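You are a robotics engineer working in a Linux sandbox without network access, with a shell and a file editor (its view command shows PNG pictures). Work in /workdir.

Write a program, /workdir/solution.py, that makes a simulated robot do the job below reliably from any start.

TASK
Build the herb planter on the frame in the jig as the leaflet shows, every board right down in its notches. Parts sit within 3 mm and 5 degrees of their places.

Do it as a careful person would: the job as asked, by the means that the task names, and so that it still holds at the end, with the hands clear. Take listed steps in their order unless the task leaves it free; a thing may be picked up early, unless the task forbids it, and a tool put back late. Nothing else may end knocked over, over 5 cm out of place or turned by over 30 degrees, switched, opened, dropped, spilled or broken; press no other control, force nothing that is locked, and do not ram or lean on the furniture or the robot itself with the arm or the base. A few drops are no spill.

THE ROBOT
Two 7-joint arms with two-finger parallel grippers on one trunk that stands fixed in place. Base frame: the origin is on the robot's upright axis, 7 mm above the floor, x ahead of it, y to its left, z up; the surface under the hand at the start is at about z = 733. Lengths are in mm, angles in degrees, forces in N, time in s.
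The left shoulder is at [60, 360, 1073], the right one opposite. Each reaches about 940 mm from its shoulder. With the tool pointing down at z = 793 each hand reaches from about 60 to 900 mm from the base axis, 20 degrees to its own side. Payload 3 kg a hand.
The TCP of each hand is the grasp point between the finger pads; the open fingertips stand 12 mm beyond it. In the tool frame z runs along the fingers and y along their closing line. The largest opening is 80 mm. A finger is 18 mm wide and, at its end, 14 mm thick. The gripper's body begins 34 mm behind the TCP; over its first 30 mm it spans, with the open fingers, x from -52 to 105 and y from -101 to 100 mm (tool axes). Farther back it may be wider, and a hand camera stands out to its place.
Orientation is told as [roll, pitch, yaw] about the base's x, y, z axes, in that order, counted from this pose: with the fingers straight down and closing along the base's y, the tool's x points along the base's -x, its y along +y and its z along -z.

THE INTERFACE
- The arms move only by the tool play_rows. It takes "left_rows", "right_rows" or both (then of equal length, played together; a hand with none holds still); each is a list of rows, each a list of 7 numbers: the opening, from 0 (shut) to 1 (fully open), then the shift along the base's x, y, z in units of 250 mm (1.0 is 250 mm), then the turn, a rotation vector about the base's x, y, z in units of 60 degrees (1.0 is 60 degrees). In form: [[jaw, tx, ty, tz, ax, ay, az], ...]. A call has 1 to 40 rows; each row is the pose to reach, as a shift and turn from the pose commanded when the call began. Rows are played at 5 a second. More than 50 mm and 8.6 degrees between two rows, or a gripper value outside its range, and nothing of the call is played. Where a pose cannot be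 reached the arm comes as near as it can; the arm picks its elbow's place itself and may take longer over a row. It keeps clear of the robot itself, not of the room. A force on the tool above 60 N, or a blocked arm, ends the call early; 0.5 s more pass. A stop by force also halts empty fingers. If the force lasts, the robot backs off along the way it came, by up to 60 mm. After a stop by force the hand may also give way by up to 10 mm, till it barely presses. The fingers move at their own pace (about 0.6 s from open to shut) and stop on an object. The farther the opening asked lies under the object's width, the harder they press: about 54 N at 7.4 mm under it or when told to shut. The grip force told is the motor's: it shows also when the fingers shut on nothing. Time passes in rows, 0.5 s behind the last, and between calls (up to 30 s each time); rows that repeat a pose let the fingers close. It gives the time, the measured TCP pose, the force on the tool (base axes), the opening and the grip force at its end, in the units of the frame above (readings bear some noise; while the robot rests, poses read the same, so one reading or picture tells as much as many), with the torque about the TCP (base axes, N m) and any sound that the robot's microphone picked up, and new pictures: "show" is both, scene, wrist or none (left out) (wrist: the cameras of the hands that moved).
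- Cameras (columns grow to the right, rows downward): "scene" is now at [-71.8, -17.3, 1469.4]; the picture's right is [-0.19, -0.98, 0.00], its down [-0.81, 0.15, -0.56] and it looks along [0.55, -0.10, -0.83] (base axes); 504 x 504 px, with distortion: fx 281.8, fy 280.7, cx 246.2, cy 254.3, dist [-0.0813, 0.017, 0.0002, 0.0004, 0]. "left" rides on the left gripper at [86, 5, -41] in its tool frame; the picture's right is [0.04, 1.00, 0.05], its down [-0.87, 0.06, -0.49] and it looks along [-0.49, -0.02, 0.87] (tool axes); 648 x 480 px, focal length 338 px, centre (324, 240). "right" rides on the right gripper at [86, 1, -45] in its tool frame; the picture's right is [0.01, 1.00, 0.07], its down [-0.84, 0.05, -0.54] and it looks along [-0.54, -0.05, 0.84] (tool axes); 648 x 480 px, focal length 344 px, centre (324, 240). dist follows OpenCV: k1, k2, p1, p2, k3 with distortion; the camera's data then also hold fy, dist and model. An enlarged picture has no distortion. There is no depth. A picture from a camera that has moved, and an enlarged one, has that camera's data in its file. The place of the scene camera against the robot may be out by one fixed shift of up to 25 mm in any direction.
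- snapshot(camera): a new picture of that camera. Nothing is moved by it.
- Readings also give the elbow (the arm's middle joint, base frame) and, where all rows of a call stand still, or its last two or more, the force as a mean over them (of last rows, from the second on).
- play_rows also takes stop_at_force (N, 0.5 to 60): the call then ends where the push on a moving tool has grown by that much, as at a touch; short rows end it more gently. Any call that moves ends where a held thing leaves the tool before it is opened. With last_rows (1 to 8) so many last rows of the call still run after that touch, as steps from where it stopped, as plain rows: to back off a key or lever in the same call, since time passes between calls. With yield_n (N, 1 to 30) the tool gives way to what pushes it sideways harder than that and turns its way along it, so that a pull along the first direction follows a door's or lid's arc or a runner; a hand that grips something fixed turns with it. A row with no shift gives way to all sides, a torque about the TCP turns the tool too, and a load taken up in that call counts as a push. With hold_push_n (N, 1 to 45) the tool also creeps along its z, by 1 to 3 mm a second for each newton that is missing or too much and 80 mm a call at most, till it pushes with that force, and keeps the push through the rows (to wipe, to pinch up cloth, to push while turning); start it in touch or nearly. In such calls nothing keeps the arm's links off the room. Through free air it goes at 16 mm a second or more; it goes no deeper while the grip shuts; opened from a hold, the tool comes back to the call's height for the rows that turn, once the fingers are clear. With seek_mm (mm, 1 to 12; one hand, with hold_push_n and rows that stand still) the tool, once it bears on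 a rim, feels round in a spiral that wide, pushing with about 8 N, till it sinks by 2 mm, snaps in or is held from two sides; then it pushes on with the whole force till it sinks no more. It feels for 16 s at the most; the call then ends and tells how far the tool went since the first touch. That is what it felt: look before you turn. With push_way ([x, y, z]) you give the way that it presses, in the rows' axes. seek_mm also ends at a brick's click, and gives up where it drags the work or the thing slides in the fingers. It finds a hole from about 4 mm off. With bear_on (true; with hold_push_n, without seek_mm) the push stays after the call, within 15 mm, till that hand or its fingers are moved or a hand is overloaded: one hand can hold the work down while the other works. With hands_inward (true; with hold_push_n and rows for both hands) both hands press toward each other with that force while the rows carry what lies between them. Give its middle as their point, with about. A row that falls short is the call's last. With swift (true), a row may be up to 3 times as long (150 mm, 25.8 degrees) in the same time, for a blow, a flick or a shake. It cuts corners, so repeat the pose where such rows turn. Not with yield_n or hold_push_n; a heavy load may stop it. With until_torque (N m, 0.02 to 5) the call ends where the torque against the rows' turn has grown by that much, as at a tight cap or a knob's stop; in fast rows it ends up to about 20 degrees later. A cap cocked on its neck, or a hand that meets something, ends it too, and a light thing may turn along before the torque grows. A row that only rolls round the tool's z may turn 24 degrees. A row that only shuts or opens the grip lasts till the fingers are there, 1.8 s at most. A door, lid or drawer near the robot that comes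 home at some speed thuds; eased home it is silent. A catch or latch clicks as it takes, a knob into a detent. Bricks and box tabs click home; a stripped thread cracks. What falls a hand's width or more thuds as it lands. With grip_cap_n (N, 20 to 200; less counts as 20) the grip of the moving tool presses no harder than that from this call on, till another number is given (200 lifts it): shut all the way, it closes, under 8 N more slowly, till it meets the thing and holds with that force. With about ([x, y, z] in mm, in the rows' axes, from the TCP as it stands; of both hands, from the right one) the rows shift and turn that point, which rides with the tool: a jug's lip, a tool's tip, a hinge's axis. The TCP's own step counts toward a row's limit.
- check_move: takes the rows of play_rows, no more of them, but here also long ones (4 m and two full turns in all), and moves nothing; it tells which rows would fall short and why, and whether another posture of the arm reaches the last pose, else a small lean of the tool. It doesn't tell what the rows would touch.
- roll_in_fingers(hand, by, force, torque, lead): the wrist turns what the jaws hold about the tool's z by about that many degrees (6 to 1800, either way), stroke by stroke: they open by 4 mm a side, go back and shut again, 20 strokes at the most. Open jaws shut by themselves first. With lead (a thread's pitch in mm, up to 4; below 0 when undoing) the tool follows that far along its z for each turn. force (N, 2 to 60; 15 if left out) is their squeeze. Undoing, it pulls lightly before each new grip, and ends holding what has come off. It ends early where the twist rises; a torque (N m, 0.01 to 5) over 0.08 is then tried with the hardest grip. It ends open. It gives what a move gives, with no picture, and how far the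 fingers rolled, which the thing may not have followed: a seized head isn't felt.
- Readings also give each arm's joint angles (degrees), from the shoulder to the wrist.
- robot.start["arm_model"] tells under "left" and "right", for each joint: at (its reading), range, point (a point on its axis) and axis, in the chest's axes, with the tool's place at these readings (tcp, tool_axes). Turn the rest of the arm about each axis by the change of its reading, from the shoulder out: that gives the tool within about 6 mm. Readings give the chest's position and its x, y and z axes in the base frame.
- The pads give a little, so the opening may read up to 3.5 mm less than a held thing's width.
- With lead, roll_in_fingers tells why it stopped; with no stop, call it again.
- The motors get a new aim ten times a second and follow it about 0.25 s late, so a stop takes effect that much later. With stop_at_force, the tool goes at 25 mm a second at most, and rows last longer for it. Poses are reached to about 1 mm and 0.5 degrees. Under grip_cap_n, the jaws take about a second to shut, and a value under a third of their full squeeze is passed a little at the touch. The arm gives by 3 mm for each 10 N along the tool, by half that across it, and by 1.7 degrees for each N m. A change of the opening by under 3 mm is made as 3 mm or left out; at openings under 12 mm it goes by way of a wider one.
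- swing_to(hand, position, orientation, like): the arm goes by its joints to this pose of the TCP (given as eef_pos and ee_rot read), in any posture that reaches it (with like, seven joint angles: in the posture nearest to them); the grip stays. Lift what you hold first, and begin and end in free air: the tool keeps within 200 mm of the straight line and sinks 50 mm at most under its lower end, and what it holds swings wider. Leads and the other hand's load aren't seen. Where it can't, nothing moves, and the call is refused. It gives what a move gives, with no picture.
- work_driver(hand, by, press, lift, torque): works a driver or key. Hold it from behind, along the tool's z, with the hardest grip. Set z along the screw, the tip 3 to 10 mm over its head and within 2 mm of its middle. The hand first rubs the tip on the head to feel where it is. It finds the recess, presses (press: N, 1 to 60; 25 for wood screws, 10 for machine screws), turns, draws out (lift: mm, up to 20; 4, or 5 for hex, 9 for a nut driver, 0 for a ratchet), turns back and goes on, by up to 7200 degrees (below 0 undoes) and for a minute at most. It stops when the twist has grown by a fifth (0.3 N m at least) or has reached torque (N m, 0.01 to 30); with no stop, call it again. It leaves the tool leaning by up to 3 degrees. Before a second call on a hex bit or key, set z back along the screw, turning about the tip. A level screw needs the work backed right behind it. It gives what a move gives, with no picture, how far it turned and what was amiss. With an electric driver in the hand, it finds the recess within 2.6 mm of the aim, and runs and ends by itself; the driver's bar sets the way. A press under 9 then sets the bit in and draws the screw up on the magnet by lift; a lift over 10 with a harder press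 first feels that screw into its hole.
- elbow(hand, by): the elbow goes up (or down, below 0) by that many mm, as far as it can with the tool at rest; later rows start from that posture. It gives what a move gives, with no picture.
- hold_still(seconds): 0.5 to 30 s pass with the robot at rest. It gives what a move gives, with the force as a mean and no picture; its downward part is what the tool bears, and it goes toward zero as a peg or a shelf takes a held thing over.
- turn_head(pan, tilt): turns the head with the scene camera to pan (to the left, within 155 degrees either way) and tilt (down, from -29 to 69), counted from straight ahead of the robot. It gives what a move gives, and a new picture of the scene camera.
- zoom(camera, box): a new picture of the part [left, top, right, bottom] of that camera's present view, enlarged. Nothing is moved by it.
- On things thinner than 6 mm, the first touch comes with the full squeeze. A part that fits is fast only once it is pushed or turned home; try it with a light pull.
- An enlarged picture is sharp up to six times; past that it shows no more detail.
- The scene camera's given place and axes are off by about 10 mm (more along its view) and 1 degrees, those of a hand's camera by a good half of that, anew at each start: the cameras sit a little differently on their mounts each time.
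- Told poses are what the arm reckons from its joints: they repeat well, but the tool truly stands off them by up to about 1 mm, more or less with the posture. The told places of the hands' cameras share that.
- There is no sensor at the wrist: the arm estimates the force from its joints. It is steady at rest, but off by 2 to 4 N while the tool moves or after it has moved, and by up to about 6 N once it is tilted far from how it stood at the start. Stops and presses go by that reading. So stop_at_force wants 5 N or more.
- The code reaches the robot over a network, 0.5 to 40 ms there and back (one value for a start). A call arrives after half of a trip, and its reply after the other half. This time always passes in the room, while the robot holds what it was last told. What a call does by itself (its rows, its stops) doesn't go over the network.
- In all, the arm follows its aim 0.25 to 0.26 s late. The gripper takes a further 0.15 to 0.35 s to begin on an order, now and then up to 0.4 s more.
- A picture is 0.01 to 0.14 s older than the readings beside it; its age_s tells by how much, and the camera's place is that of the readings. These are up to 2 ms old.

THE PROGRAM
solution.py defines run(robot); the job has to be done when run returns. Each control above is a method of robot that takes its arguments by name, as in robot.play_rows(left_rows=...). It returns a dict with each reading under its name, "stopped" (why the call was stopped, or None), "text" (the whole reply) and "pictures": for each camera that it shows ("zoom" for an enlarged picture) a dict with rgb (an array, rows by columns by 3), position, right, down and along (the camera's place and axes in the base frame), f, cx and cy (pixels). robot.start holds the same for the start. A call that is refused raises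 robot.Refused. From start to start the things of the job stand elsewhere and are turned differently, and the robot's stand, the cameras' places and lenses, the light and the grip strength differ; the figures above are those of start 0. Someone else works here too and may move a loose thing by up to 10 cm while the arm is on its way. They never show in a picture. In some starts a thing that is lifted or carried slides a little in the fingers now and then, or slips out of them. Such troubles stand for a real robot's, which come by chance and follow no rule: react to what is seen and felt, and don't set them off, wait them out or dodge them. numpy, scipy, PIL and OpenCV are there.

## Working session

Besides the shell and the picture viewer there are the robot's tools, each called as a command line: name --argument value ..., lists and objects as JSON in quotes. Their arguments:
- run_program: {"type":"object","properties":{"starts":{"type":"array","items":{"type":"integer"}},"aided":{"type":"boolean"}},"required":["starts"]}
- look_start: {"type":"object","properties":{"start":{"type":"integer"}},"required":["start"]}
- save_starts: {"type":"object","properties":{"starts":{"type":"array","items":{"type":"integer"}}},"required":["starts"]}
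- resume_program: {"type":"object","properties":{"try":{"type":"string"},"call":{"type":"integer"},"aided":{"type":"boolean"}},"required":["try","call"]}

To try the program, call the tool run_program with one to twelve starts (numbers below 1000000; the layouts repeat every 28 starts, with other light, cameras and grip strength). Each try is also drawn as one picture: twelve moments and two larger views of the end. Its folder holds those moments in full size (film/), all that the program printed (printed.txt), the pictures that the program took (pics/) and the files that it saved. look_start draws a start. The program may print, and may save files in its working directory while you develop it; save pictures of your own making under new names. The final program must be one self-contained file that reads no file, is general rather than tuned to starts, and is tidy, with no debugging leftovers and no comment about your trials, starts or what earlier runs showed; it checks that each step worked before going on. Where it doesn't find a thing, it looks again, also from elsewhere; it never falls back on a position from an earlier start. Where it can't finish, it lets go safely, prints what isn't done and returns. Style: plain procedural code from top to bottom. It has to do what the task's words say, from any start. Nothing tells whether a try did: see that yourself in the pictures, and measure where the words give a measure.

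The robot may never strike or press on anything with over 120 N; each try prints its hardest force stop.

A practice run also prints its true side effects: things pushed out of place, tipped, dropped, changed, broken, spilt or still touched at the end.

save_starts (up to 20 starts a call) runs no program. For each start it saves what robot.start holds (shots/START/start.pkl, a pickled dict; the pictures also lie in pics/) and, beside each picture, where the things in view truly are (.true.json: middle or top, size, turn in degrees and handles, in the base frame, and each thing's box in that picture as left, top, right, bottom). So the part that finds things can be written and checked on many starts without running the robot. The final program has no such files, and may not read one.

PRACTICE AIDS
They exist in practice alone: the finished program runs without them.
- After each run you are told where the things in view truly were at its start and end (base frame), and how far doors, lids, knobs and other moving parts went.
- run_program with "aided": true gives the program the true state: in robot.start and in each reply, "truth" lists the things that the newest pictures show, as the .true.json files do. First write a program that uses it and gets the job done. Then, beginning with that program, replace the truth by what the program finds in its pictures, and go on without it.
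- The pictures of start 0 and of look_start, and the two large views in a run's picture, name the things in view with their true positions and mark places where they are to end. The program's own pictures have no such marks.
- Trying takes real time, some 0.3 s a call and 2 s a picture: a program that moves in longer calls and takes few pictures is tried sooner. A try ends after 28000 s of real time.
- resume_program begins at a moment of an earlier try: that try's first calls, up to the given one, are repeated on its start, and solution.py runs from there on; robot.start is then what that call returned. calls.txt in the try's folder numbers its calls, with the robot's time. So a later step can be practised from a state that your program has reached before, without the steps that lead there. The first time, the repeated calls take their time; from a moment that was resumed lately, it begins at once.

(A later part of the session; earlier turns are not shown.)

View /workdir/pics/a.png

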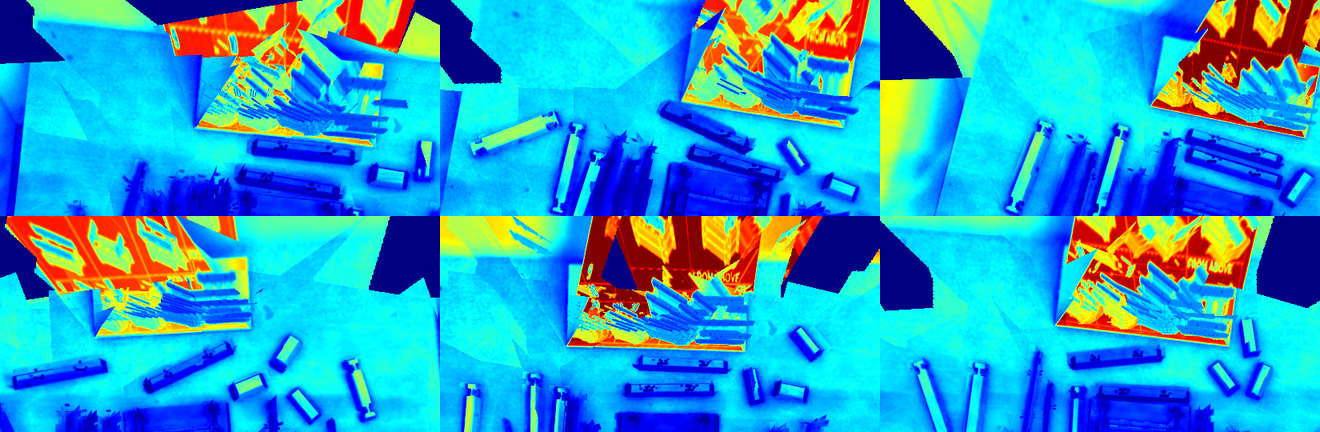

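```bash
cd /workdir && ls && ls src && wc -l src/*.py && cat src/a_base.py src/b_arms.py src/c_shapes.py
```

```text
dev.py
mont.py
pics
runs
shots
solution.py
src
start0
t1.py
t2.py
t3.py
t4.py
t5.py
t6.py
a_base.py
b_arms.py
c_shapes.py
d_camera.py
e_fit.py
f_find.py
t_survey.py
   74 src/a_base.py
   96 src/b_arms.py
  172 src/c_shapes.py
  123 src/d_camera.py
  121 src/e_fit.py
  139 src/f_find.py
   38 src/t_survey.py
  763 total
"""Builds the herb planter: floor slats, six courses of notched boards, dowelled strips and cap rails.

Lengths are in mm and angles in degrees; a pose is a 4 x 4 matrix in the base frame.
"""
import itertools
from types import SimpleNamespace

import cv2
import numpy as np
from scipy import ndimage
from scipy.optimize import least_squares
from scipy.spatial.transform import Rotation

HANDS = ("right", "left")
SIDE = {"right": -1, "left": 1}
OTHER = {"right": "left", "left": "right"}
DOWN = np.diag([-1.0, 1.0, -1.0, 1.0])

# What is known of the robot and the bench; run() fills it in.
world = SimpleNamespace()


class GiveUp(Exception):
    """The job cannot be finished."""


# ---------------------------------------------------------------- poses

def shift(x=0.0, y=0.0, z=0.0):
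    pose = np.eye(4)
    pose[:3, 3] = x, y, z
    return pose


def turn(x=0.0, y=0.0, z=0.0):
    """A turn by the rotation vector (x, y, z)."""
    pose = np.eye(4)
    pose[:3, :3] = cv2.Rodrigues(np.radians([float(x), y, z]))[0]
    return pose


def nudge(six):
    return shift(*six[:3]) @ turn(*six[3:6])


def inverse(pose):
    return np.linalg.inv(pose)


def apply(pose, points):
    return np.asarray(points) @ pose[:3, :3].T + pose[:3, 3]


def heading(pose):
    return np.degrees(np.arctan2(pose[1, 0], pose[0, 0]))


def wrap(angle, period=360.0):
    return (angle + period / 2) % period - period / 2


def difference(goal, start):
    """The shift and the rotation vector, in base axes, that lead from start to goal."""
    spin = Rotation.from_matrix(goal[:3, :3] @ start[:3, :3].T).as_rotvec(degrees=True)
    return goal[:3, 3] - start[:3, 3], spin


def apart(goal, start):
    return tuple(np.linalg.norm(v) for v in difference(goal, start))


def at_height(pose, z):
    return shift(z=z - pose[2, 3]) @ pose


# ---------------------------------------------------------------- arms

def shoulder(hand):
    return np.add(world.robot.start["chest position"], world.robot.start["arm_model"][hand]["point"][0])


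def tool_pose(hand):
    pose = shift(*world.reply[hand + "_eef_pos"])
    pose[:3, :3] = Rotation.from_euler("xyz", world.reply[hand + "_ee_rot"], degrees=True).as_matrix()
    return pose @ DOWN


def opening(hand):
    return world.reply[hand + "_gripper_width"]


def stretch(hand, pose):
    """How far the wrist has to be from the shoulder for this tool pose."""
    arm = pose[:3, 3] - 207 * pose[:3, 2] - shoulder(hand)
    along = arm @ pose[:3, 2]
    return np.hypot(along, np.sqrt(arm @ arm - along ** 2) - 88)


def lean_and_twist(hand, pose):
    """Splits a tool pose into its lean from the vertical and its yaw, counted from mid-range of the wrist."""
    x, y, z = pose[:3, 2]
    lean = np.array([y, -x]) * np.degrees(np.arctan2(np.hypot(x, y), -z)) / max(np.hypot(x, y), 1e-9)
    out = pose[:3, 3] - 207 * pose[:3, 2] - shoulder(hand)
    middle = np.degrees(np.arctan2(out[1], out[0])) - 45 * SIDE[hand]
    return lean, middle, wrap(heading(turn(*-lean) @ pose @ DOWN) - middle)


def in_reach(hand, pose):
    return 230 < stretch(hand, pose) < 708 and abs(lean_and_twist(hand, pose)[2]) < 148


def waypoints(hand, start, goals, step=45.0, angle=8.0):
    """Poses along straight lines through the goals, turning the way that the wrist can follow."""
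    poses = []
    for goal in goals:
        ends = []
        for pose in (start, goal):
            lean, middle, twist = lean_and_twist(hand, pose)
            ends.append(np.array([*pose[:3, 3], *lean, middle + twist]))
        change = ends[1] - ends[0]
        count = int(max(np.linalg.norm(change[:3]) / step, np.linalg.norm(change[3:]) / angle)) + 1
        while True:
            steps = ends[0] + np.outer(np.arange(1, count + 1) / count, change)
            leg = [shift(*v[:3]) @ turn(*v[3:5]) @ turn(z=v[5]) @ DOWN for v in steps]
            cosines = [(np.sum(a[:3, :3] * b[:3, :3]) - 1) / 2 for a, b in zip([start] + leg, leg)]
            if min(cosines) >= np.cos(np.radians(angle * 1.03)):
                break
            count += 1
        poses += leg
        start = goal
    return poses


def rows_for(hand, poses):
    steps = [difference(pose, world.aim[hand]) for pose in poses]
    return [[float(v) for v in (world.jaw[hand] / 80, *way / 250, *spin / 60)] for way, spin in steps]


def can_move(hand, *goals):
    poses = waypoints(hand, world.aim[hand], goals, step=250, angle=40)
    try:
        return "fall short" not in world.robot.check_move(**{hand + "_rows": rows_for(hand, poses)})["text"]
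    except world.robot.Refused:
        return False


def play(hand, poses, **options):
    """Plays the poses as rows; tells whether the tool came to the last one unstopped."""
    for first in range(0, len(poses), 20):
        batch = poses[first:first + 20]
        world.reply = world.robot.play_rows(**{hand + "_rows": rows_for(hand, batch)}, **options)
        way, spin = difference(tool_pose(hand), batch[-1])
        if world.reply["stopped"] or np.linalg.norm(way) > 8 or np.linalg.norm(spin) > 4:
            world.aim[hand] = tool_pose(hand)
            return False
        share = 0.3 if np.linalg.norm(way) < 1.3 and np.linalg.norm(spin) < 0.8 else 1.0
        world.aim[hand] = turn(*share * spin) @ batch[-1]
        world.aim[hand][:3, 3] = batch[-1][:3, 3] + share * way
    return True


def move(hand, *goals, step=45.0, settle=1, **options):
    poses = waypoints(hand, world.aim[hand], goals, step)
    return play(hand, poses + poses[-1:] * settle, **options)


def set_jaw(hand, width, **options):
    world.jaw[hand] = float(np.clip(width, 0, 80))
    return play(hand, [world.aim[hand]] * 2, **options)


# ---------------------------------------------------------------- boxes

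def boxes_from(*spans):
    """Boxes (x0, x1, y0, y1, z0, z1) as an n x 5 x 3 array of three axes, middle and half sizes."""
    spans = np.array(spans, float).reshape(-1, 3, 2)
    boxes = np.zeros((len(spans), 5, 3))
    boxes[:, :3] = np.eye(3)
    boxes[:, 3] = spans.mean(axis=2)
    boxes[:, 4] = np.abs(spans[..., 1] - spans[..., 0]) / 2
    return boxes


def placed(boxes, pose):
    moved = boxes.copy()
    moved[:, :4] = boxes[:, :4] @ pose[:3, :3].T
    moved[:, 3] += pose[:3, 3]
    return moved


def corners(boxes, margin=0.0):
    signs = np.array(list(itertools.product((-1, 1), repeat=3)))
    return boxes[:, None, 3] + (signs * (boxes[:, None, 4] + margin)) @ boxes[:, :3]


def finger_boxes(width):
    steps = ((9, 0, 14, -7, 12), (10, 0, 18, -13, -7), (10, 0, 22, -20, -13), (11, 0, 27, -35, -20))
    return boxes_from(*[(-x, x, side * (width / 2 + inner), side * (width / 2 + outer), z0, z1)
                        for side in (-1, 1) for x, inner, outer, z0, z1 in steps])


def hand_boxes(width):
    """Fingers, body, plug box, camera and wrist, in the tool frame."""
    body = boxes_from((-20, 20, -101, 101, -60, -35), (-32, 32, -103, 103, -105, -60), (-53, -30, -20, 20, -97, -48),
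                      (72, 107, -20, 20, -68, -31), (30, 75, -8, 8, -95, -55), (-50, 50, -88, 88, -150, -105),
                      (-60, 60, -60, 60, -290, -150))
    return np.concatenate([finger_boxes(width), body])


def gaps(boxes, others, limit=30.0):
    """For each box its distance to the nearest of the others, up to limit; below zero where they overlap."""
    result = np.full(len(boxes), float(limit))
    spans = [np.einsum("nk,nkj->nj", b[:, 4], np.abs(b[:, :3])) for b in (boxes, others)]
    offsets = np.abs(boxes[:, None, 3] - others[None, :, 3])
    mine, theirs = np.nonzero(np.all(offsets < spans[0][:, None] + spans[1][None] + limit, axis=2))
    if len(mine):
        a, b = boxes[mine], others[theirs]
        axes = np.concatenate([a[:, :3], b[:, :3], np.cross(a[:, :3, None], b[:, None, :3]).reshape(-1, 9, 3)], axis=1)
        length = np.linalg.norm(axes, axis=2)
        room = np.abs(axes @ (a[:, 3] - b[:, 3])[..., None])
        for box in (a, b):
            room -= np.abs(axes @ box[:, :3].transpose(0, 2, 1)) @ box[:, 4, :, None]
        room = np.where(length > 0.05, room[..., 0] / np.maximum(length, 0.05), -np.inf)
        np.minimum.at(result, mine, room.max(axis=1))
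    return result


def hidden(eye, points, boxes):
    """Which of the points the boxes hide from the eye."""
    middle = points.mean(axis=0)
    way = (middle - eye) / np.linalg.norm(middle - eye)
    aside = np.linalg.norm(np.cross(boxes[:, 3] - eye, way), axis=1) - np.linalg.norm(boxes[:, 4], axis=1)
    boxes = boxes[aside < np.linalg.norm(points - middle, axis=1).max()].astype(np.float32)
    origin = boxes[:, :3] @ (np.float32(eye) - boxes[:, 3])[..., None]
    rate = 1 / (boxes[:, :3] @ np.float32(points - eye).T + np.float32(1e-9))
    centre, half = -origin * rate, (boxes[:, 4, :, None] - np.float32(0.1)) * np.abs(rate)
    enter, leave = (centre - half).max(axis=1), (centre + half).min(axis=1)
    return np.any((enter < leave) & (enter < 1) & (leave > 0), axis=0)


# ---------------------------------------------------------------- shapes of the kit

THICK, NOTCH, CHAMFER = 14.0, 15.3, 1.0
END_X, WALL_Y = 95.0, 55.0      # the planter's end and side walls, from its middle


def prism_edges(profile, y0, y1):
    near, far = (np.array([(x, y, z) for x, z in profile], float) for y in (y0, y1))
    return [*zip(near, np.roll(near, 1, axis=0)), *zip(far, np.roll(far, 1, axis=0)), *zip(near, far)]


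def block(x0, x1, y0, y1, z0, z1):
    return [(x0, x1, y0, y1, z0, z1)], prism_edges([(x0, z0), (x1, z0), (x1, z1), (x0, z1)], y0, y1)


def hole(x, z, radius=4.45):
    points = [(x + radius * np.cos(angle), radius * np.sin(angle), z) for angle in np.radians(range(0, 361, 30))]
    return [], list(zip(points, points[1:]))


def rim(length, notch_at, edge, floor):
    cut = np.sign(floor - edge) * CHAMFER
    notch = [(-NOTCH / 2 - CHAMFER, edge), (-NOTCH / 2, edge + cut), (-NOTCH / 2, floor)] if cut else []
    notch += [(-x, z) for x, z in notch[::-1]]
    return [(-length / 2, edge), *((at + x, z) for at in (-notch_at, notch_at) for x, z in notch), (length / 2, edge)]


def notched(length, notch_at, low, low_floor, top_floor, top):
    """A board along x, from its underside, the floors of its lower and upper notches, and its top."""
    inner, outer, faces = notch_at - NOTCH / 2, notch_at + NOTCH / 2, (-THICK / 2, THICK / 2)
    spans = [(-length / 2, length / 2, *faces, low_floor, top_floor), (-inner, inner, *faces, low, top),
             (outer, length / 2, *faces, low, top), (-length / 2, -outer, *faces, low, top)]
    profile = rim(length, notch_at, top, top_floor) + rim(length, notch_at, low, low_floor)[::-1]
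    return spans, prism_edges(profile, *faces)


def make_shape(pieces, size, scale):
    """Boxes, edges and measuring points along the edges, from pieces given as (spans, edges)."""
    edges = np.array([edge for _, lines in pieces for edge in lines]) * scale
    lengths = np.linalg.norm(edges[:, 1] - edges[:, 0], axis=1)
    counts = np.where(lengths < 2, 0, np.ceil(lengths / (3.5 + lengths / 40))).astype(int)
    owner = np.repeat(np.arange(len(edges)), counts)
    along = np.concatenate([(np.arange(count) + 1) / (count + 1) for count in counts])[:, None]
    return SimpleNamespace(boxes=boxes_from(*[np.multiply(span, scale) for spans, _ in pieces for span in spans]),
                           edges=edges, owner=owner, points=edges[owner, 0] * (1 - along) + edges[owner, 1] * along,
                           half=np.array(size) * scale / 2)


def set_scale(scale):
    """Makes the shapes at this size. Parts have their origin in their middle, jig and frame on the bench."""
    strip = [notched(240, END_X, -9.5, 0, 9.5, 9.5)]
    cap = [block(-120, 120, -15, 15, -7.9, 7.9)]
    jig = [block(-134.8, 134.8, -105, 105, 0, 8.3)]
    frame = []
    spans, edges = notched(160, WALL_Y, 8.3, 8.3, 18.1, 27.7)
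    for a in (-1, 1):
        strip.append(([(a * 51, a * 59, -4, 4, 9.5, 24.7)], []))
        cap += [hole(a * 55, -7.9), hole(a * 55, 7.9)]
        jig += [block(a * 103, a * 120, -30, 30, 8.3, 19.9), ([(a * 121, a * 132, -5, 5, 8.3, 13)], [])]
        frame += [([(y0 + a * END_X, y1 + a * END_X, x0, x1, z0, z1) for x0, x1, y0, y1, z0, z1 in spans],
                   np.array(edges)[..., [1, 0, 2]] + [a * END_X, 0, 0]), block(-88, 88, a * 25.1, a * 40.9, 8.3, 20)]
        for b in (-1, 1):
            jig.append(block(a * 80.2, a * 109.8, b * 81, b * 98, 8.3, 19.9))
            frame += [block(a * x0, a * x1, b * 25.1, b * 40.9, 20, 26) for x0, x1 in ((21.2, 38.8), (81.2, 88))]
    kinds = {"slat": ([block(-46, 46, -19.9, 19.9, -7.8, 7.8)], (92, 40, 16)),
             "long": ([notched(240, END_X, -19.6, -9.9, 9.9, 19.6)], (240, THICK, 39.4)),
             "short": ([notched(160, WALL_Y, -19.6, -9.9, 9.9, 19.6)], (160, THICK, 39.4)),
             "strip": (strip, (240, THICK, 19.4)), "cap": (cap, (240, 30, 16)),
             "jig": (jig, (270, 210, 0)), "frame": (frame, (204, 160, 0))}
    world.scale = scale
    world.shapes.update({kind: make_shape(pieces, size, scale) for kind, (pieces, size) in kinds.items()})


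FING=[11.2,48.6,53.6,-6.]
def finger_shape():
    """The edges of the fully open fingers that face the hand's camera."""
    edges = [[(8.75, side * y0, z0), (8.75, side * y1, z1)] for side in (-1, 1)
             for y0, y1, z0, z1 in ((44, 52, FING[0], FING[0]), (FING[1], FING[1], -5, 9), (FING[2], FING[2], -5, 9))]
    return make_shape([([], edges)], (0, 0, 0), 1.0)


def thing(kind, pose):
    return SimpleNamespace(kind=kind, pose=pose, score=0.0)


def half(item):
    return world.shapes[item.kind].half


def solid(*items):
    return np.concatenate([np.zeros((0, 5, 3)), *(placed(world.shapes[i.kind].boxes, i.pose) for i in items)])


def up_axis(item):
    return int(np.argmax(np.abs(item.pose[2, :3])))


def on_bench(kind, x, y, yaw, roll=0.0):
    item = thing(kind, shift(x, y) @ turn(z=yaw) @ turn(x=roll))
    item.pose[2, 3] = world.bench + half(item)[up_axis(item)]
    return item
```

```bash
cd /workdir && cat src/d_camera.py src/e_fit.py
```

```text
# ---------------------------------------------------------------- hand cameras

def told_camera(picture):
    told = np.eye(4)
    told[:3] = np.column_stack([picture[key] for key in ("right", "down", "along", "position")])
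    return told


def make_view(hand, picture):
    """A hand camera's picture with all that is needed to measure in it."""
    told = told_camera(picture)
    return SimpleNamespace(hand=hand, rgb=np.asarray(picture["rgb"], np.uint8), told=told, focal=picture["f"],
                           centre=np.array([picture["cx"], picture["cy"]]) - 0.5,
                           tool=told @ inverse(world.bracket[hand]), jaw=opening(hand), smooth=None)


def snap(hand):
    return make_view(hand, world.robot.snapshot(camera=hand)["pictures"][hand])


def camera(view):
    return view.told @ world.mount[view.hand]


def project(view, points):
    """Pixels and depths of base-frame points."""
    local = apply(inverse(camera(view)), points)
    return local[..., :2] / np.maximum(local[..., 2:], 1.0) * view.focal + view.centre, local[..., 2]


def rays(view, pixels):
    """Unit rays through the pixels, in the camera's axes."""
    local = np.column_stack([(pixels - view.centre) / view.focal, np.ones(len(pixels))])
    return local / np.linalg.norm(local, axis=1, keepdims=True)


def sample(image, pixels, outside=0.0):
    pixels = np.clip(pixels, -9999, 9999).astype(np.float32)
    flat = pixels.ndim == 2
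    values = cv2.remap(image, pixels[None] if flat else pixels, None, cv2.INTER_LINEAR, borderValue=(outside,) * 4)
    return values[0] if flat else values


def silhouette(view, boxes, margin=0.0):
    mask = np.zeros(view.rgb.shape[:2], np.uint8)
    pixels, depth = project(view, corners(boxes, margin))
    for outline in pixels[depth.min(axis=1) > 5]:
        cv2.fillConvexPoly(mask, cv2.convexHull(np.clip(outline, -9999, 9999).round().astype(np.int32)), 1)
    return mask > 0


def finger_mask(view):
    return silhouette(view, placed(finger_boxes(view.jaw), view.tool), world.mount_doubt)


def redness(view, blur=0.8):
    image = cv2.GaussianBlur(view.rgb.astype(np.float32), (0, 0), blur) + 4
    return np.log(image[..., 0] / image[..., 1])


def woodness(view):
    """Redness against the grey of the fingers: above zero on wood, below on the green bench."""
    return redness(view) - world.grey[view.hand]


def balance_colours(views):
    for hand in {view.hand for view in views}:
        greys = []
        for view in (v for v in views if v.hand == hand):
            mask = silhouette(view, placed(finger_boxes(view.jaw), view.tool))
            blue = view.rgb[..., 2][mask]
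            greys.append(np.median(redness(view)[mask][blue >= np.percentile(blue, 75)]))
        world.grey[hand] = np.median(greys)


def match_views(views):
    """Matches of features between the views, as view numbers and rays, each n x 2."""
    finder = cv2.SIFT_create(1500, contrastThreshold=0.008)
    found = []
    for view in views:
        grey = cv2.cvtColor(view.rgb, cv2.COLOR_RGB2GRAY)
        keys, codes = finder.detectAndCompute(grey, np.uint8(~finger_mask(view)))
        found.append((rays(view, np.array([key.pt for key in keys]).reshape(-1, 2) - 0.25), codes))
    numbers, pairs = [], []
    for a, b in itertools.combinations(range(len(views)), 2):
        if apart(views[a].told, views[b].told)[0] < 380 and min(len(found[a][0]), len(found[b][0])) > 2:
            for best, second in cv2.BFMatcher().knnMatch(found[a][1], found[b][1], k=2):
                if best.distance < 0.75 * second.distance:
                    numbers.append((a, b))
                    pairs.append((found[a][0][best.queryIdx], found[b][0][best.trainIdx]))
    return np.array(numbers), np.array(pairs)


def triangulate(views, numbers, pairs):
    """Where matched rays meet, and by how many pixels they miss each other."""
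    cameras = np.array([camera(view) for view in views])[numbers]
    ways = np.einsum("nkij,nkj->nki", cameras[:, :, :3, :3], pairs)
    base = cameras[:, 1, :3, 3] - cameras[:, 0, :3, 3]
    normal = np.cross(ways[:, 0], ways[:, 1])
    reach = np.sum(np.cross(base, ways[:, 1]) * normal, axis=1) / np.sum(normal ** 2, axis=1)
    lever = np.linalg.norm(np.cross(base[:, None], ways), axis=(1, 2))
    miss = np.sum(base * normal, axis=1) / lever * views[0].focal
    return cameras[:, 0, :3, 3] + reach[:, None] * ways[:, 0], miss


def calibrate(views):
    """Finds how the cameras really sit on the hands; gives the points that two views agree on."""
    numbers, pairs = match_views(views)

    def misses(values, use):
        world.mount = {hand: nudge(six) for hand, six in zip(HANDS, values.reshape(2, 6))}
        return np.append(triangulate(views, numbers[use], pairs[use])[1], values * np.tile([0.1] * 3 + [1] * 3, 2))

    values = np.zeros(12)
    for limit in (30, 10, 4, 2):
        use = np.abs(triangulate(views, numbers, pairs)[1]) < limit
        values = least_squares(misses, values, loss="cauchy", f_scale=limit / 4, args=(use,)).x
        misses(values, use)
    world.mount_doubt = 2.0
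    points, miss = triangulate(views, numbers, pairs)
    return points[np.abs(miss) < 1.0]


# ---------------------------------------------------------------- fitting shapes to edges in the pictures

def visible_edges(view, item, blockers):
    """The item's measuring points that show clearly in the view: places, pixels and edge normals."""
    shape = world.shapes[item.kind]
    points = apply(item.pose, shape.points)
    pixels, depth = project(view, points)
    use = np.flatnonzero((depth > 15) & np.all((pixels > 6) & (pixels < np.array(view.rgb.shape[1::-1]) - 7), axis=1))
    if len(use):
        fingers = placed(finger_boxes(view.jaw), view.tool)[:0 if item.kind == "fingers" else None]
        fingers[:, 4] += 1.5
        use = use[~hidden(camera(view)[:3, 3], points[use], np.concatenate([solid(item), blockers, fingers]))]
    points, pixels, owner = points[use], pixels[use], shape.owner[use]
    ways = (shape.edges[owner, 1] - shape.edges[owner, 0]) @ item.pose[:3, :3].T
    ways = project(view, points + ways / np.linalg.norm(ways, axis=1, keepdims=True))[0] - pixels
    sizes = np.linalg.norm(ways, axis=1, keepdims=True) + 1e-9
    normals = ways[:, ::-1] * [1, -1] / sizes

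    # Edges that run close beside each other blur into one.
    shown = np.unique(owner)
    ends = project(view, apply(item.pose, shape.edges[shown]))[0]
    lines, offsets = ends[:, 1] - ends[:, 0], pixels[:, None] - ends[None, :, 0]
    along = np.clip(np.sum(offsets * lines, axis=2) / (np.sum(lines ** 2, axis=1) + 1e-9), 0, 1)
    near = np.linalg.norm(offsets - along[..., None] * lines, axis=2) < 3.0
    parallel = np.abs(normals @ lines.T) < 0.35 * np.linalg.norm(lines, axis=1)
    clear = ~np.any(near & parallel & (owner[:, None] != shown), axis=1) & (sizes[:, 0] * depth[use] > 0.25 * view.focal)
    return points[clear], pixels[clear], normals[clear]


def find_edges(view, pixels, normals, reach):
    """How many pixels along each normal the picture has an edge, and how sure (0 to 1) that edge is."""
    steps = np.arange(-reach - 1, reach + 1.01, 0.5)
    grid = pixels[:, None] + steps[:, None] * normals[:, None]
    beside = normals[:, None, ::-1] * [1, -1]
    image = cv2.GaussianBlur(view.rgb.astype(np.float32), (0, 0), 0.8) if view.smooth is None else view.smooth
    view.smooth = image
    profile = sum(cv2.remap(image, np.float32(grid + side * beside), None, cv2.INTER_LINEAR,
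                            borderMode=cv2.BORDER_REPLICATE) for side in (-1.5, 0, 1.5)) / 3
    slope = np.linalg.norm(profile[:, 2:] - profile[:, :-2], axis=2)
    before, peak, after = slope[:, :-2], slope[:, 1:-1], slope[:, 2:]
    strength = peak / (2.0 + 0.03 * profile[:, 2:-2].mean(axis=2)) * ((peak >= before) & (peak > after))
    best = np.arange(len(pixels)), np.argmax(np.tanh(strength / 3) * np.exp(-(steps[2:-2] / reach) ** 2), axis=1)
    fine = 0.25 * (before[best] - after[best]) / np.minimum(before[best] + after[best] - 2 * peak[best], -1e-6)
    return steps[2:-2][best[1]] + np.clip(fine, -0.25, 0.25), np.clip(strength[best] - 0.5, 0, 1)


def edge_terms(view, item, blockers, reach):
    """Points, their pixel motion per mm, their distances to the picture's edges, and weights; or None."""
    points, pixels, normals = visible_edges(view, item, blockers)
    if len(points) < 4:
        return None
    misses, sure = find_edges(view, pixels, normals, reach)
    depth = project(view, points)[1][:, None]
    pull = np.column_stack([normals * view.focal, -np.sum(normals * (pixels - view.centre), axis=1)]) / depth
    return points, pull @ camera(view)[:3, :3].T, misses, sure / (1 + (misses / (0.3 * reach)) ** 2)


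def pose_rates(pose, points, pull):
    """Pixel motion per mm and per degree of a nudge in the pose's own axes."""
    return np.hstack([pull @ pose[:3, :3], np.radians(np.cross(points - pose[:3, 3], pull)) @ pose[:3, :3]])


def fit(item, views, blockers, doubt, reaches=(7, 5, 3, 3)):
    """Moves the item onto its edges in the views; doubt is how far its pose may be off, in its own axes."""
    prior = item.pose
    stiffness = np.diag(1 / np.square(doubt))
    for reach in reaches:
        normal, drive = stiffness.copy(), stiffness @ np.concatenate(difference(inverse(item.pose) @ prior, np.eye(4)))
        matched, total = 0.0, 10.0
        for terms in filter(None, (edge_terms(view, item, blockers, reach) for view in views)):
            points, pull, misses, weights = terms
            rates = pose_rates(item.pose, points, pull)
            normal += (rates.T * weights) @ rates
            drive += (rates.T * weights) @ misses
            matched, total = matched + weights.sum(), total + len(weights)
        item.pose = item.pose @ nudge(np.linalg.solve(normal, drive))
        item.score = matched / total
    return item


def adjust(views, items):
    """Fits the cameras' mounts, the kit's size, the bench's height and the things on it, all together."""
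    first_item, first_view = 14, 14 + 3 * len(items)
    doubt = np.array([5.0] * first_view + [0.3, 0.3, 0.3, 0.05, 0.05, 0.05] * len(views))
    total = np.zeros(len(doubt))
    for reach in (5, 3, 3, 2):
        normal, drive = np.diag(1 / doubt ** 2), -total / doubt ** 2

        def add(columns, rates, misses, weights):
            normal[np.ix_(columns, columns)] += (rates.T * weights) @ rates
            drive[columns] += (rates.T * weights) @ misses

        others = [solid(*(other for other in items if other is not item)) for item in items]
        for v, view in enumerate(views):
            mount = 6 * HANDS.index(view.hand) + np.arange(6)
            if USE_FINGERS and (terms := edge_terms(view, thing("fingers", view.tool), solid(), 2 * reach)):
                add(mount, -pose_rates(camera(view), *terms[:2]), terms[2], 0.1 * terms[3])
            for i, item in enumerate(items):
                if terms := edge_terms(view, item, others[i], reach):
                    points, pull = terms[:2]
                    foot = shift(*item.pose[:2, 3], world.bench)
                    moved = -pose_rates(camera(view), points, pull)
                    rates = np.column_stack([moved, np.sum(pull * (points - foot[:3, 3]), axis=1), pull[:, 2],
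                                             pose_rates(foot, points, pull)[:, [0, 1, 5]], moved])
                    add(np.r_[mount, 12, 13, first_item + 3 * i + np.arange(3), first_view + 6 * v + np.arange(6)],
                        rates, *terms[2:])
        step = np.linalg.solve(normal, drive)
        total += step
        for hand, six in zip(HANDS, step[:12].reshape(2, 6)):
            world.mount[hand] = world.mount[hand] @ nudge(six)
        set_scale(world.scale * (1 + step[12]))
        world.bench += step[13]
        for item, (x, y, yaw) in zip(items, step[first_item:first_view].reshape(-1, 3)):
            place = *(item.pose[:2, 3] + (x, y)), world.bench + half(item)[up_axis(item)]
            item.pose = turn(z=yaw) @ item.pose
            item.pose[:3, 3] = place
        for view, six in zip(views, step[first_view:].reshape(-1, 6)):
            view.told, view.tool = view.told @ nudge(six), view.told @ nudge(six) @ inverse(view.told) @ view.tool

USE_FINGERS=True
```

```bash
cd /workdir && cat src/f_find.py src/t_survey.py dev.py mont.py t6.py
```

```text
# ---------------------------------------------------------------- finding things on the bench

CELL = 2.0
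GRID = np.stack(np.meshgrid(np.arange(150, 1250, CELL), np.arange(-1100, 1100, CELL)), axis=-1)
POSTURES = [(kind, roll) for kind in ("slat", "long", "short", "strip", "cap") for roll in (0, 90)] + [("strip", -90)]


def cells(points):
    return (np.asarray(points)[..., :2] - GRID[0, 0]) / CELL


def carve(views, measure, height):
    """A map of the least that any view shows of a measure at this height: tall things leave only their footprint."""
    points = np.dstack([GRID, np.full(GRID.shape[:2], world.bench + height)])
    least = np.full(GRID.shape[:2], np.nan, np.float32)
    for view in views:
        image = np.where(finger_mask(view), np.nan, measure(view)).astype(np.float32)
        least = np.fmin(least, sample(image, project(view, points)[0], np.nan))
    return least


def wood_map(views):
    """1 on wood, -1 on the bare bench, 0 where it is neither or unseen."""
    return np.clip(np.nan_to_num(carve(views, woodness, 11.5) / 0.09), -1, 1)


def erase(wood, item):
    outline = cv2.convexHull(cells(corners(solid(item), 2.0)).reshape(-1, 2).round().astype(np.int32))
    cv2.fillConvexPoly(wood, outline, -1.0)


def blobs(mask, width):
    """The places of the mask's patches that are at least this wide, largest first."""
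    disc = cv2.getStructuringElement(cv2.MORPH_ELLIPSE, (int(width / CELL) | 1,) * 2)
    labels, _ = ndimage.label(cv2.morphologyEx(np.uint8(mask), cv2.MORPH_OPEN, disc))
    patches = [GRID[box][labels[box] == n + 1] for n, box in enumerate(ndimage.find_objects(labels))]
    return sorted(patches, key=len, reverse=True)


def best_rectangles(wood, blob, sizes):
    """For each size the (score, x, y, yaw) on the blob with most wood inside and least around; 2 is perfect."""
    middle = cells((blob.min(axis=0) + blob.max(axis=0)) / 2)
    radius = int(np.linalg.norm(cells(blob) - middle, axis=1).max() + 25)
    own = np.zeros_like(wood)
    own[tuple(cells(blob).round().astype(int).T[::-1])] = 1
    best = [(-9.0, 0, 0, 0)] * len(sizes)
    for yaw in np.arange(0, 180, 2.0):
        to_map = (shift(*middle) @ turn(z=yaw) @ shift(-radius, -radius))[:2, [0, 1, 3]]
        patch, inside = (cv2.warpAffine(image, to_map, (2 * radius,) * 2, flags=cv2.WARP_INVERSE_MAP | cv2.INTER_LINEAR)
                         for image in (wood, own))
        for n, size in enumerate(sizes):
            inner = (np.array(size) / CELL).astype(int) | 1
            core, whole = (cv2.boxFilter(patch, -1, tuple(map(int, k)), normalize=False) for k in (inner, inner + 6))
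            score = core / inner.prod() - (whole - core) / ((inner + 6).prod() - inner.prod()) - 9 * (inside < 0.5)
            _, top, _, spot = cv2.minMaxLoc(score)
            best[n] = max(best[n], (top, *(to_map @ (*spot, 1) * CELL + GRID[0, 0]), yaw))
    return best


def best_views(views, pose, count):
    """The views nearest to a pose among those that have it in the picture."""
    def badness(view):
        outside = np.abs(project(view, pose[:3, 3])[0] - view.centre) > view.centre
        return apart(view.told, pose)[0] + 300 * outside.any()
    return sorted(views, key=badness)[:count]


def fit_on_bench(item, views, blockers):
    doubt = [10, 10, 1, 0.5, 0.5, 5] if up_axis(item) == 2 else [10, 1, 10, 0.5, 5, 0.5]
    return fit(item, views, blockers, doubt)


def find_parts(views, wood, known):
    """The loose parts that explain the wood in the map, apart from the known things."""
    wood, found = wood.copy(), []
    for item in known:
        erase(wood, item)
    sizes = [2 * world.shapes[kind].half[[0, 2 if roll else 1]] for kind, roll in POSTURES]
    tried = set()
    while fresh := [b for b in blobs(wood > 0.6, 6) if 150 < len(b) < 15000 and b.tobytes() not in tried]:
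        for blob in fresh:
            tried.add(blob.tobytes())
            matches = best_rectangles(wood, blob, sizes)
            guesses = [on_bench(kind, *match[1:], roll) for (kind, roll), match in zip(POSTURES, matches)
                       if match[0] > max(max(matches)[0] - 0.45, 0.8)]
            for guess in guesses:
                fit_on_bench(guess, best_views(views, guess.pose, 6), solid(*known, *found))
            best = max(guesses, key=lambda guess: guess.score, default=None)
            if best and best.score > 0.5:
                found.append(best)
                erase(wood, best)
    return found


def find_jig(views, wood):
    """The jig and the frame in it; the long parts' length gives the kit's size beforehand."""
    outlines = [sorted(cv2.minAreaRect(np.float32(blob))[1]) for blob in blobs(wood > 0.6, 6)]
    lengths = [length + CELL / 2 for width, length in outlines if width < 50 and 200 < length < 280]
    if not lengths:
        return []
    set_scale(np.median(lengths) / 240)
    frames = []
    for blob in blobs(cv2.blur(wood, (9, 9)) > 0.3, 120):
        score, x, y, yaw = best_rectangles(wood, blob, [2 * world.shapes["jig"].half[:2]])[0]
        for offset in itertools.product((-18, -9, 0, 9, 18), (-9, 0, 9)) if score > 0.8 else ():
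            frame = thing("frame", shift(x, y, world.bench) @ turn(z=yaw - 180) @ shift(*offset))
            frames.append(fit_on_bench(frame, best_views(views, shift(x, y, world.bench), 4), solid()))
    frame = max(frames, key=lambda guess: guess.score, default=None)
    return [thing("jig", frame.pose), frame] if frame and frame.score > 0.45 else []


def find_leaflet(views, jig):
    """The white card that leans back behind the jig, found by its foot on the bench."""
    def whiteness(view):
        blue = cv2.GaussianBlur(view.rgb[..., 2].astype(np.float32), (0, 0), 1)
        wood = woodness(view)
        return blue / np.median(blue[wood < np.percentile(wood, 25)]) * (np.abs(wood) < 0.09)

    behind = (GRID - jig.pose[:2, 3]) @ jig.pose[:2, :2]
    white = (carve(views, whiteness, 2) > 1.35) & (behind[..., 1] > 120) & (np.abs(behind[..., 0]) < 550)
    patches = blobs(cv2.morphologyEx(np.uint8(white), cv2.MORPH_CLOSE, np.ones((9, 9))), 10)
    if not patches:
        return None
    card = patches[0]
    front = np.array([(card[card[:, 1] == y, 0].min(), y) for y in np.unique(card[:, 1])])
    lines = [np.polyfit(*front[[a, b]].T[::-1], 1) for a, b in itertools.combinations(range(0, len(front), 7), 2)]
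    foot = max((front[np.abs(np.polyval(line, front[:, 1]) - front[:, 0]) < 4] for line in lines), key=len, default=[])
    if len(foot) * CELL < 150:
        return None
    line = np.polyfit(foot[:, 1], foot[:, 0], 1)
    y, side = (foot[0, 1] + foot[-1, 1]) / 2, np.linalg.norm(foot[-1] - foot[0]) / 2
    outline = [(-side, 0, 120), (-side, 0, 0), (side, 0, 0), (side, 0, 120)]
    world.shapes["leaflet"] = make_shape([([(-side, side, 0, 60, 0, 400)], zip(outline, outline[1:]))], (0, 0, 0), 1.0)
    stand = shift(np.polyval(line, y), y, world.bench + 2) @ turn(z=-90 - np.degrees(np.arctan(line[0])))
    guesses = [fit(thing("leaflet", stand @ turn(x=-lean)), views, solid(), [5, 2, 2, 5, 0.5, 0.5])
               for lean in (10, 20, 30, 40)]
    return max(guesses, key=lambda guess: guess.score)

import pickle
def run(robot):
    world.robot=robot; world.reply=robot.start
    world.aim={h:tool_pose(h) for h in HANDS}; world.jaw={h:80. for h in HANDS}
    out=[]
    def keep(r):
        for k,p in r['pictures'].items():
            p=dict(p); p['cam']=k; p['read']={a:b for a,b in r.items() if a not in('pictures','text','truth')}
            out.append(p)
    keep(robot.start)
    def view(h,x,y,R):
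        g=shift(x,y,1110)@R@DOWN@shift(-86,0,43)
        while stretch(h,g)>690: g=shift(*(shoulder(h)-g[:3,3])[:2]*.015)@g
        c=can_move(h,g)
        ok=move(h,g)
        print(h,x,y,c,ok,round(stretch(h,g)),round(lean_and_twist(h,g)[2]),world.reply[h+'_joint angles'],np.round(apart(tool_pose(h),g),2))
        keep(robot.snapshot(camera=h))
    def park(h): move(h,shift(330,430*SIDE[h],1070)@DOWN)
    park('left')
    for h in HANDS:
        sg=SIDE[h]; ys=[]
        for k in range(6):
            y=sg*(70+140*k); ys.append(y)
            view(h,470,y,turn(x=sg*(10 if k%2 else -10))@turn(y=25))
            p=out[-1]
            P=np.array([[x,y+sg*220,740] for x in range(400,700,10)])-p['position']
            z=P@p['along'];u=np.clip(P@p['right']/z*p['f']+324,0,647).astype(int);v=np.clip(P@p['down']/z*p['f']+240,0,479).astype(int)
            a=cv2.GaussianBlur(p['rgb'].astype(np.float32),(0,0),2)+4; c=np.log(a[...,0]/a[...,1])
            if np.mean(c[v,u]<np.percentile(c,20)+.08)<.15: break
        view(h,620,y,turn(z=-sg*90)@turn(y=10))
        for y in ys[::-1]:
            az=np.degrees(np.arctan2(y-360*sg,600))
            view(h,760,y,turn(z=-sg*min(180,185-sg*az))@turn(y=36))
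        view(h,600,sg*150,turn(z=-sg*80)@turn(y=0))
        park(h)
    keep(robot.snapshot(camera='scene'))
    pickle.dump((out,robot.start['truth']),open('pics.pkl','wb'))
    print(' '*3000)
import pickle,glob,numpy as np,cv2,time,sys
from mont import mont
from PIL import Image
_src=''.join(open(f).read() for f in sorted(glob.glob('/workdir/src/[a-m]_*.py')))
open('/tmp/lib_dev.py','w').write(_src)
exec(compile(_src,'/tmp/lib_dev.py','exec'))
np.set_printoptions(precision=2,suppress=True,linewidth=200)
def load(path):
    d,truth=pickle.load(open(path,'rb'))
    world.mount={h:np.eye(4) for h in HANDS}; world.mount_doubt=9.; world.grey={}; world.shapes={'fingers':finger_shape()}
    world.robot=SimpleNamespace(start=d[0]['read'])
    views=[]; world.reply=d[0]['read']; world.bracket={p['cam']:inverse(tool_pose(p['cam']))@told_camera(p) for p in d[1:3]}
    for p in d:
        if p['cam'] in HANDS:
            views.append(make_view(p['cam'],p))
    return views,truth
def loadcal(d):
    import os
    views,truth=load(d+'/pics.pkl')
    if not os.path.exists(d+'/cal.pkl'):
        P=calibrate(views); balance_colours(views)
        h,e=np.histogram(P[:,2],np.arange(600,850,.5)); z=e[np.argmax(ndimage.gaussian_filter1d(h*1.,2))]+.25
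        pickle.dump((world.mount,world.grey,P,z),open(d+'/cal.pkl','wb'))
    world.mount,world.grey,P,world.bench=pickle.load(open(d+'/cal.pkl','rb')); world.mount_doubt=2.
    return views,truth,P
def draw(v,items,k=2,extra=None):
    im=cv2.resize(v.rgb,None,fx=k,fy=k,interpolation=cv2.INTER_CUBIC)
    for it in items:
        P,px,n=visible_edges(v,it,solid(*[o for o in items if o is not it]))
        for p in px: cv2.circle(im,tuple((((p+.5)*k-.5)*8).round().astype(int)),8,(0,255,255),-1,cv2.LINE_AA,3)
    return im[::-1,::-1].copy()
NAME={'floor slat':'slat','long notched board':'long','short notched board':'short','dowelled strip':'strip','dark cap rail':'cap'}
import sys
from PIL import Image
def mont(files,out,cols=3,rot=0,scale=1):
    ims=[Image.open(f).convert('RGB').rotate(rot) if isinstance(f,str) else Image.fromarray(f).rotate(rot) for f in files]
    if scale!=1: ims=[i.resize((int(i.width*scale),int(i.height*scale)),Image.LANCZOS) for i in ims]
    w=max(i.width for i in ims);h=max(i.height for i in ims)
    W=Image.new('RGB',(w*min(cols,len(ims)),h*((len(ims)+cols-1)//cols)))
    for k,i in enumerate(ims): W.paste(i,((k%cols)*w,(k//cols)*h))
    W.save(out)
if __name__=='__main__':
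    mont(sys.argv[4:],sys.argv[1],int(sys.argv[2]),int(sys.argv[3]))
from dev import *
import dev
dev.USE_FINGERS=False
F=[]
for s in (0,4,7,10,13,17):
    views,truth,P=loadcal(f'runs/007_start{s}')
    t=[time.time()]; wood=wood_map(views); t+=[time.time()]
    fx=find_jig(views,wood); t+=[time.time()]; s0=world.scale
    lf=find_leaflet(views,fx[0]); t+=[time.time()]
    parts=find_parts(views,wood,fx+[lf]); t+=[time.time()]
    adjust(views,fx+parts); t+=[time.time()]
    print(s,np.diff(t),round(s0*240,1),round(world.scale*240,1),round(world.bench,2),truth[0]['foot_top_z'],'frame',round(fx[1].score,2),np.concatenate(difference(fx[1].pose,fx[0].pose)),'leaflet',lf.pose[:3,3],round(lf.score,2),np.degrees(np.arccos(lf.pose[2,2])).round(1),world.shapes['leaflet'].boxes[0,4])
    print('  ',len(parts),' '.join(f'{p.kind}{up_axis(p)}:{p.score:.2f}' for p in sorted(parts,key=lambda p:p.kind)))
    E=[]
    for th in truth:
        p=min(parts,key=lambda p:np.linalg.norm(p.pose[:2,3]-th['centre'][:2])); E.append(p.pose[:2,3]-th['centre'][:2])
        if p.kind!=NAME[th['name']]: print('WRONG',th,p.kind)
    print('   err',np.mean(E,0),np.std(E,0),np.abs(E).max())
    for h in HANDS:
        R=[[] for _ in range(6)]
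        for v in views:
            if v.hand!=h: continue
            tm=edge_terms(v,thing('fingers',v.tool),solid(),8)
            if not tm: continue
            P,pull,m,w=tm; L=apply(inverse(v.tool),P); pl=pull@v.tool[:3,:3]
            for l,q,mm,ww in zip(L,pl,m,w):
                k=0 if abs(l[2]-FING[0])<.01 else 1 if abs(abs(l[1])-FING[1])<.01 else 2
                if ww>.1: R[k+3*int(l[1]>0)].append(l[2]+mm/q[2] if k==0 else l[1]+mm/q[1])
        F.append([np.median(r) if r else np.nan for r in R])
F=np.array(F);print(F,np.nanmean(F,0),np.nanstd(F,0))
```

```bash
cd /workdir && ls runs && ls runs/007_start0 && ls runs/007_start0/pics | head -40 && ls runs/003_start0 runs/004_start0 && ls start0/pics
```

```text
002_start0
003_start0
004_start0
005_start0
005_start10
005_start4
005_start7
007_start0
007_start10
007_start13
007_start17
007_start4
007_start7
cal.pkl
calls.txt
film
film.png
pics
pics.pkl
printed.txt
solution.py
000_left.json
000_left.png
000_right.json
000_right.png
000_scene.json
000_scene.png
004_right.json
004_right.png
008_right.json
008_right.png
011_right.json
011_right.png
014_right.json
014_right.png
017_right.json
017_right.png
021_right.json
021_right.png
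024_right.json
024_right.png
028_right.json
028_right.png
031_right.json
031_right.png
034_right.json
034_right.png
037_right.json
037_right.png
041_right.json
041_right.png
044_right.json
044_right.png
048_right.json
048_right.png
053_left.json
053_left.png
056_left.json
056_left.png
059_left.json
059_left.png
runs/003_start0:
calls.txt
film
film.png
l0.png
l1.png
l2.png
l3.png
l4.png
l5.png
leaf.png
pics
pics.pkl
printed.txt
solution.py
v0.png
v1.png
v2.png
v3.png
v4.png
v5.png
v6.png
v7.png

runs/004_start0:
calls.txt
film
film.png
pics
pics.pkl
printed.txt
solution.py
000_left.json
000_left.png
000_right.json
000_right.png
000_scene.json
000_scene.png
```

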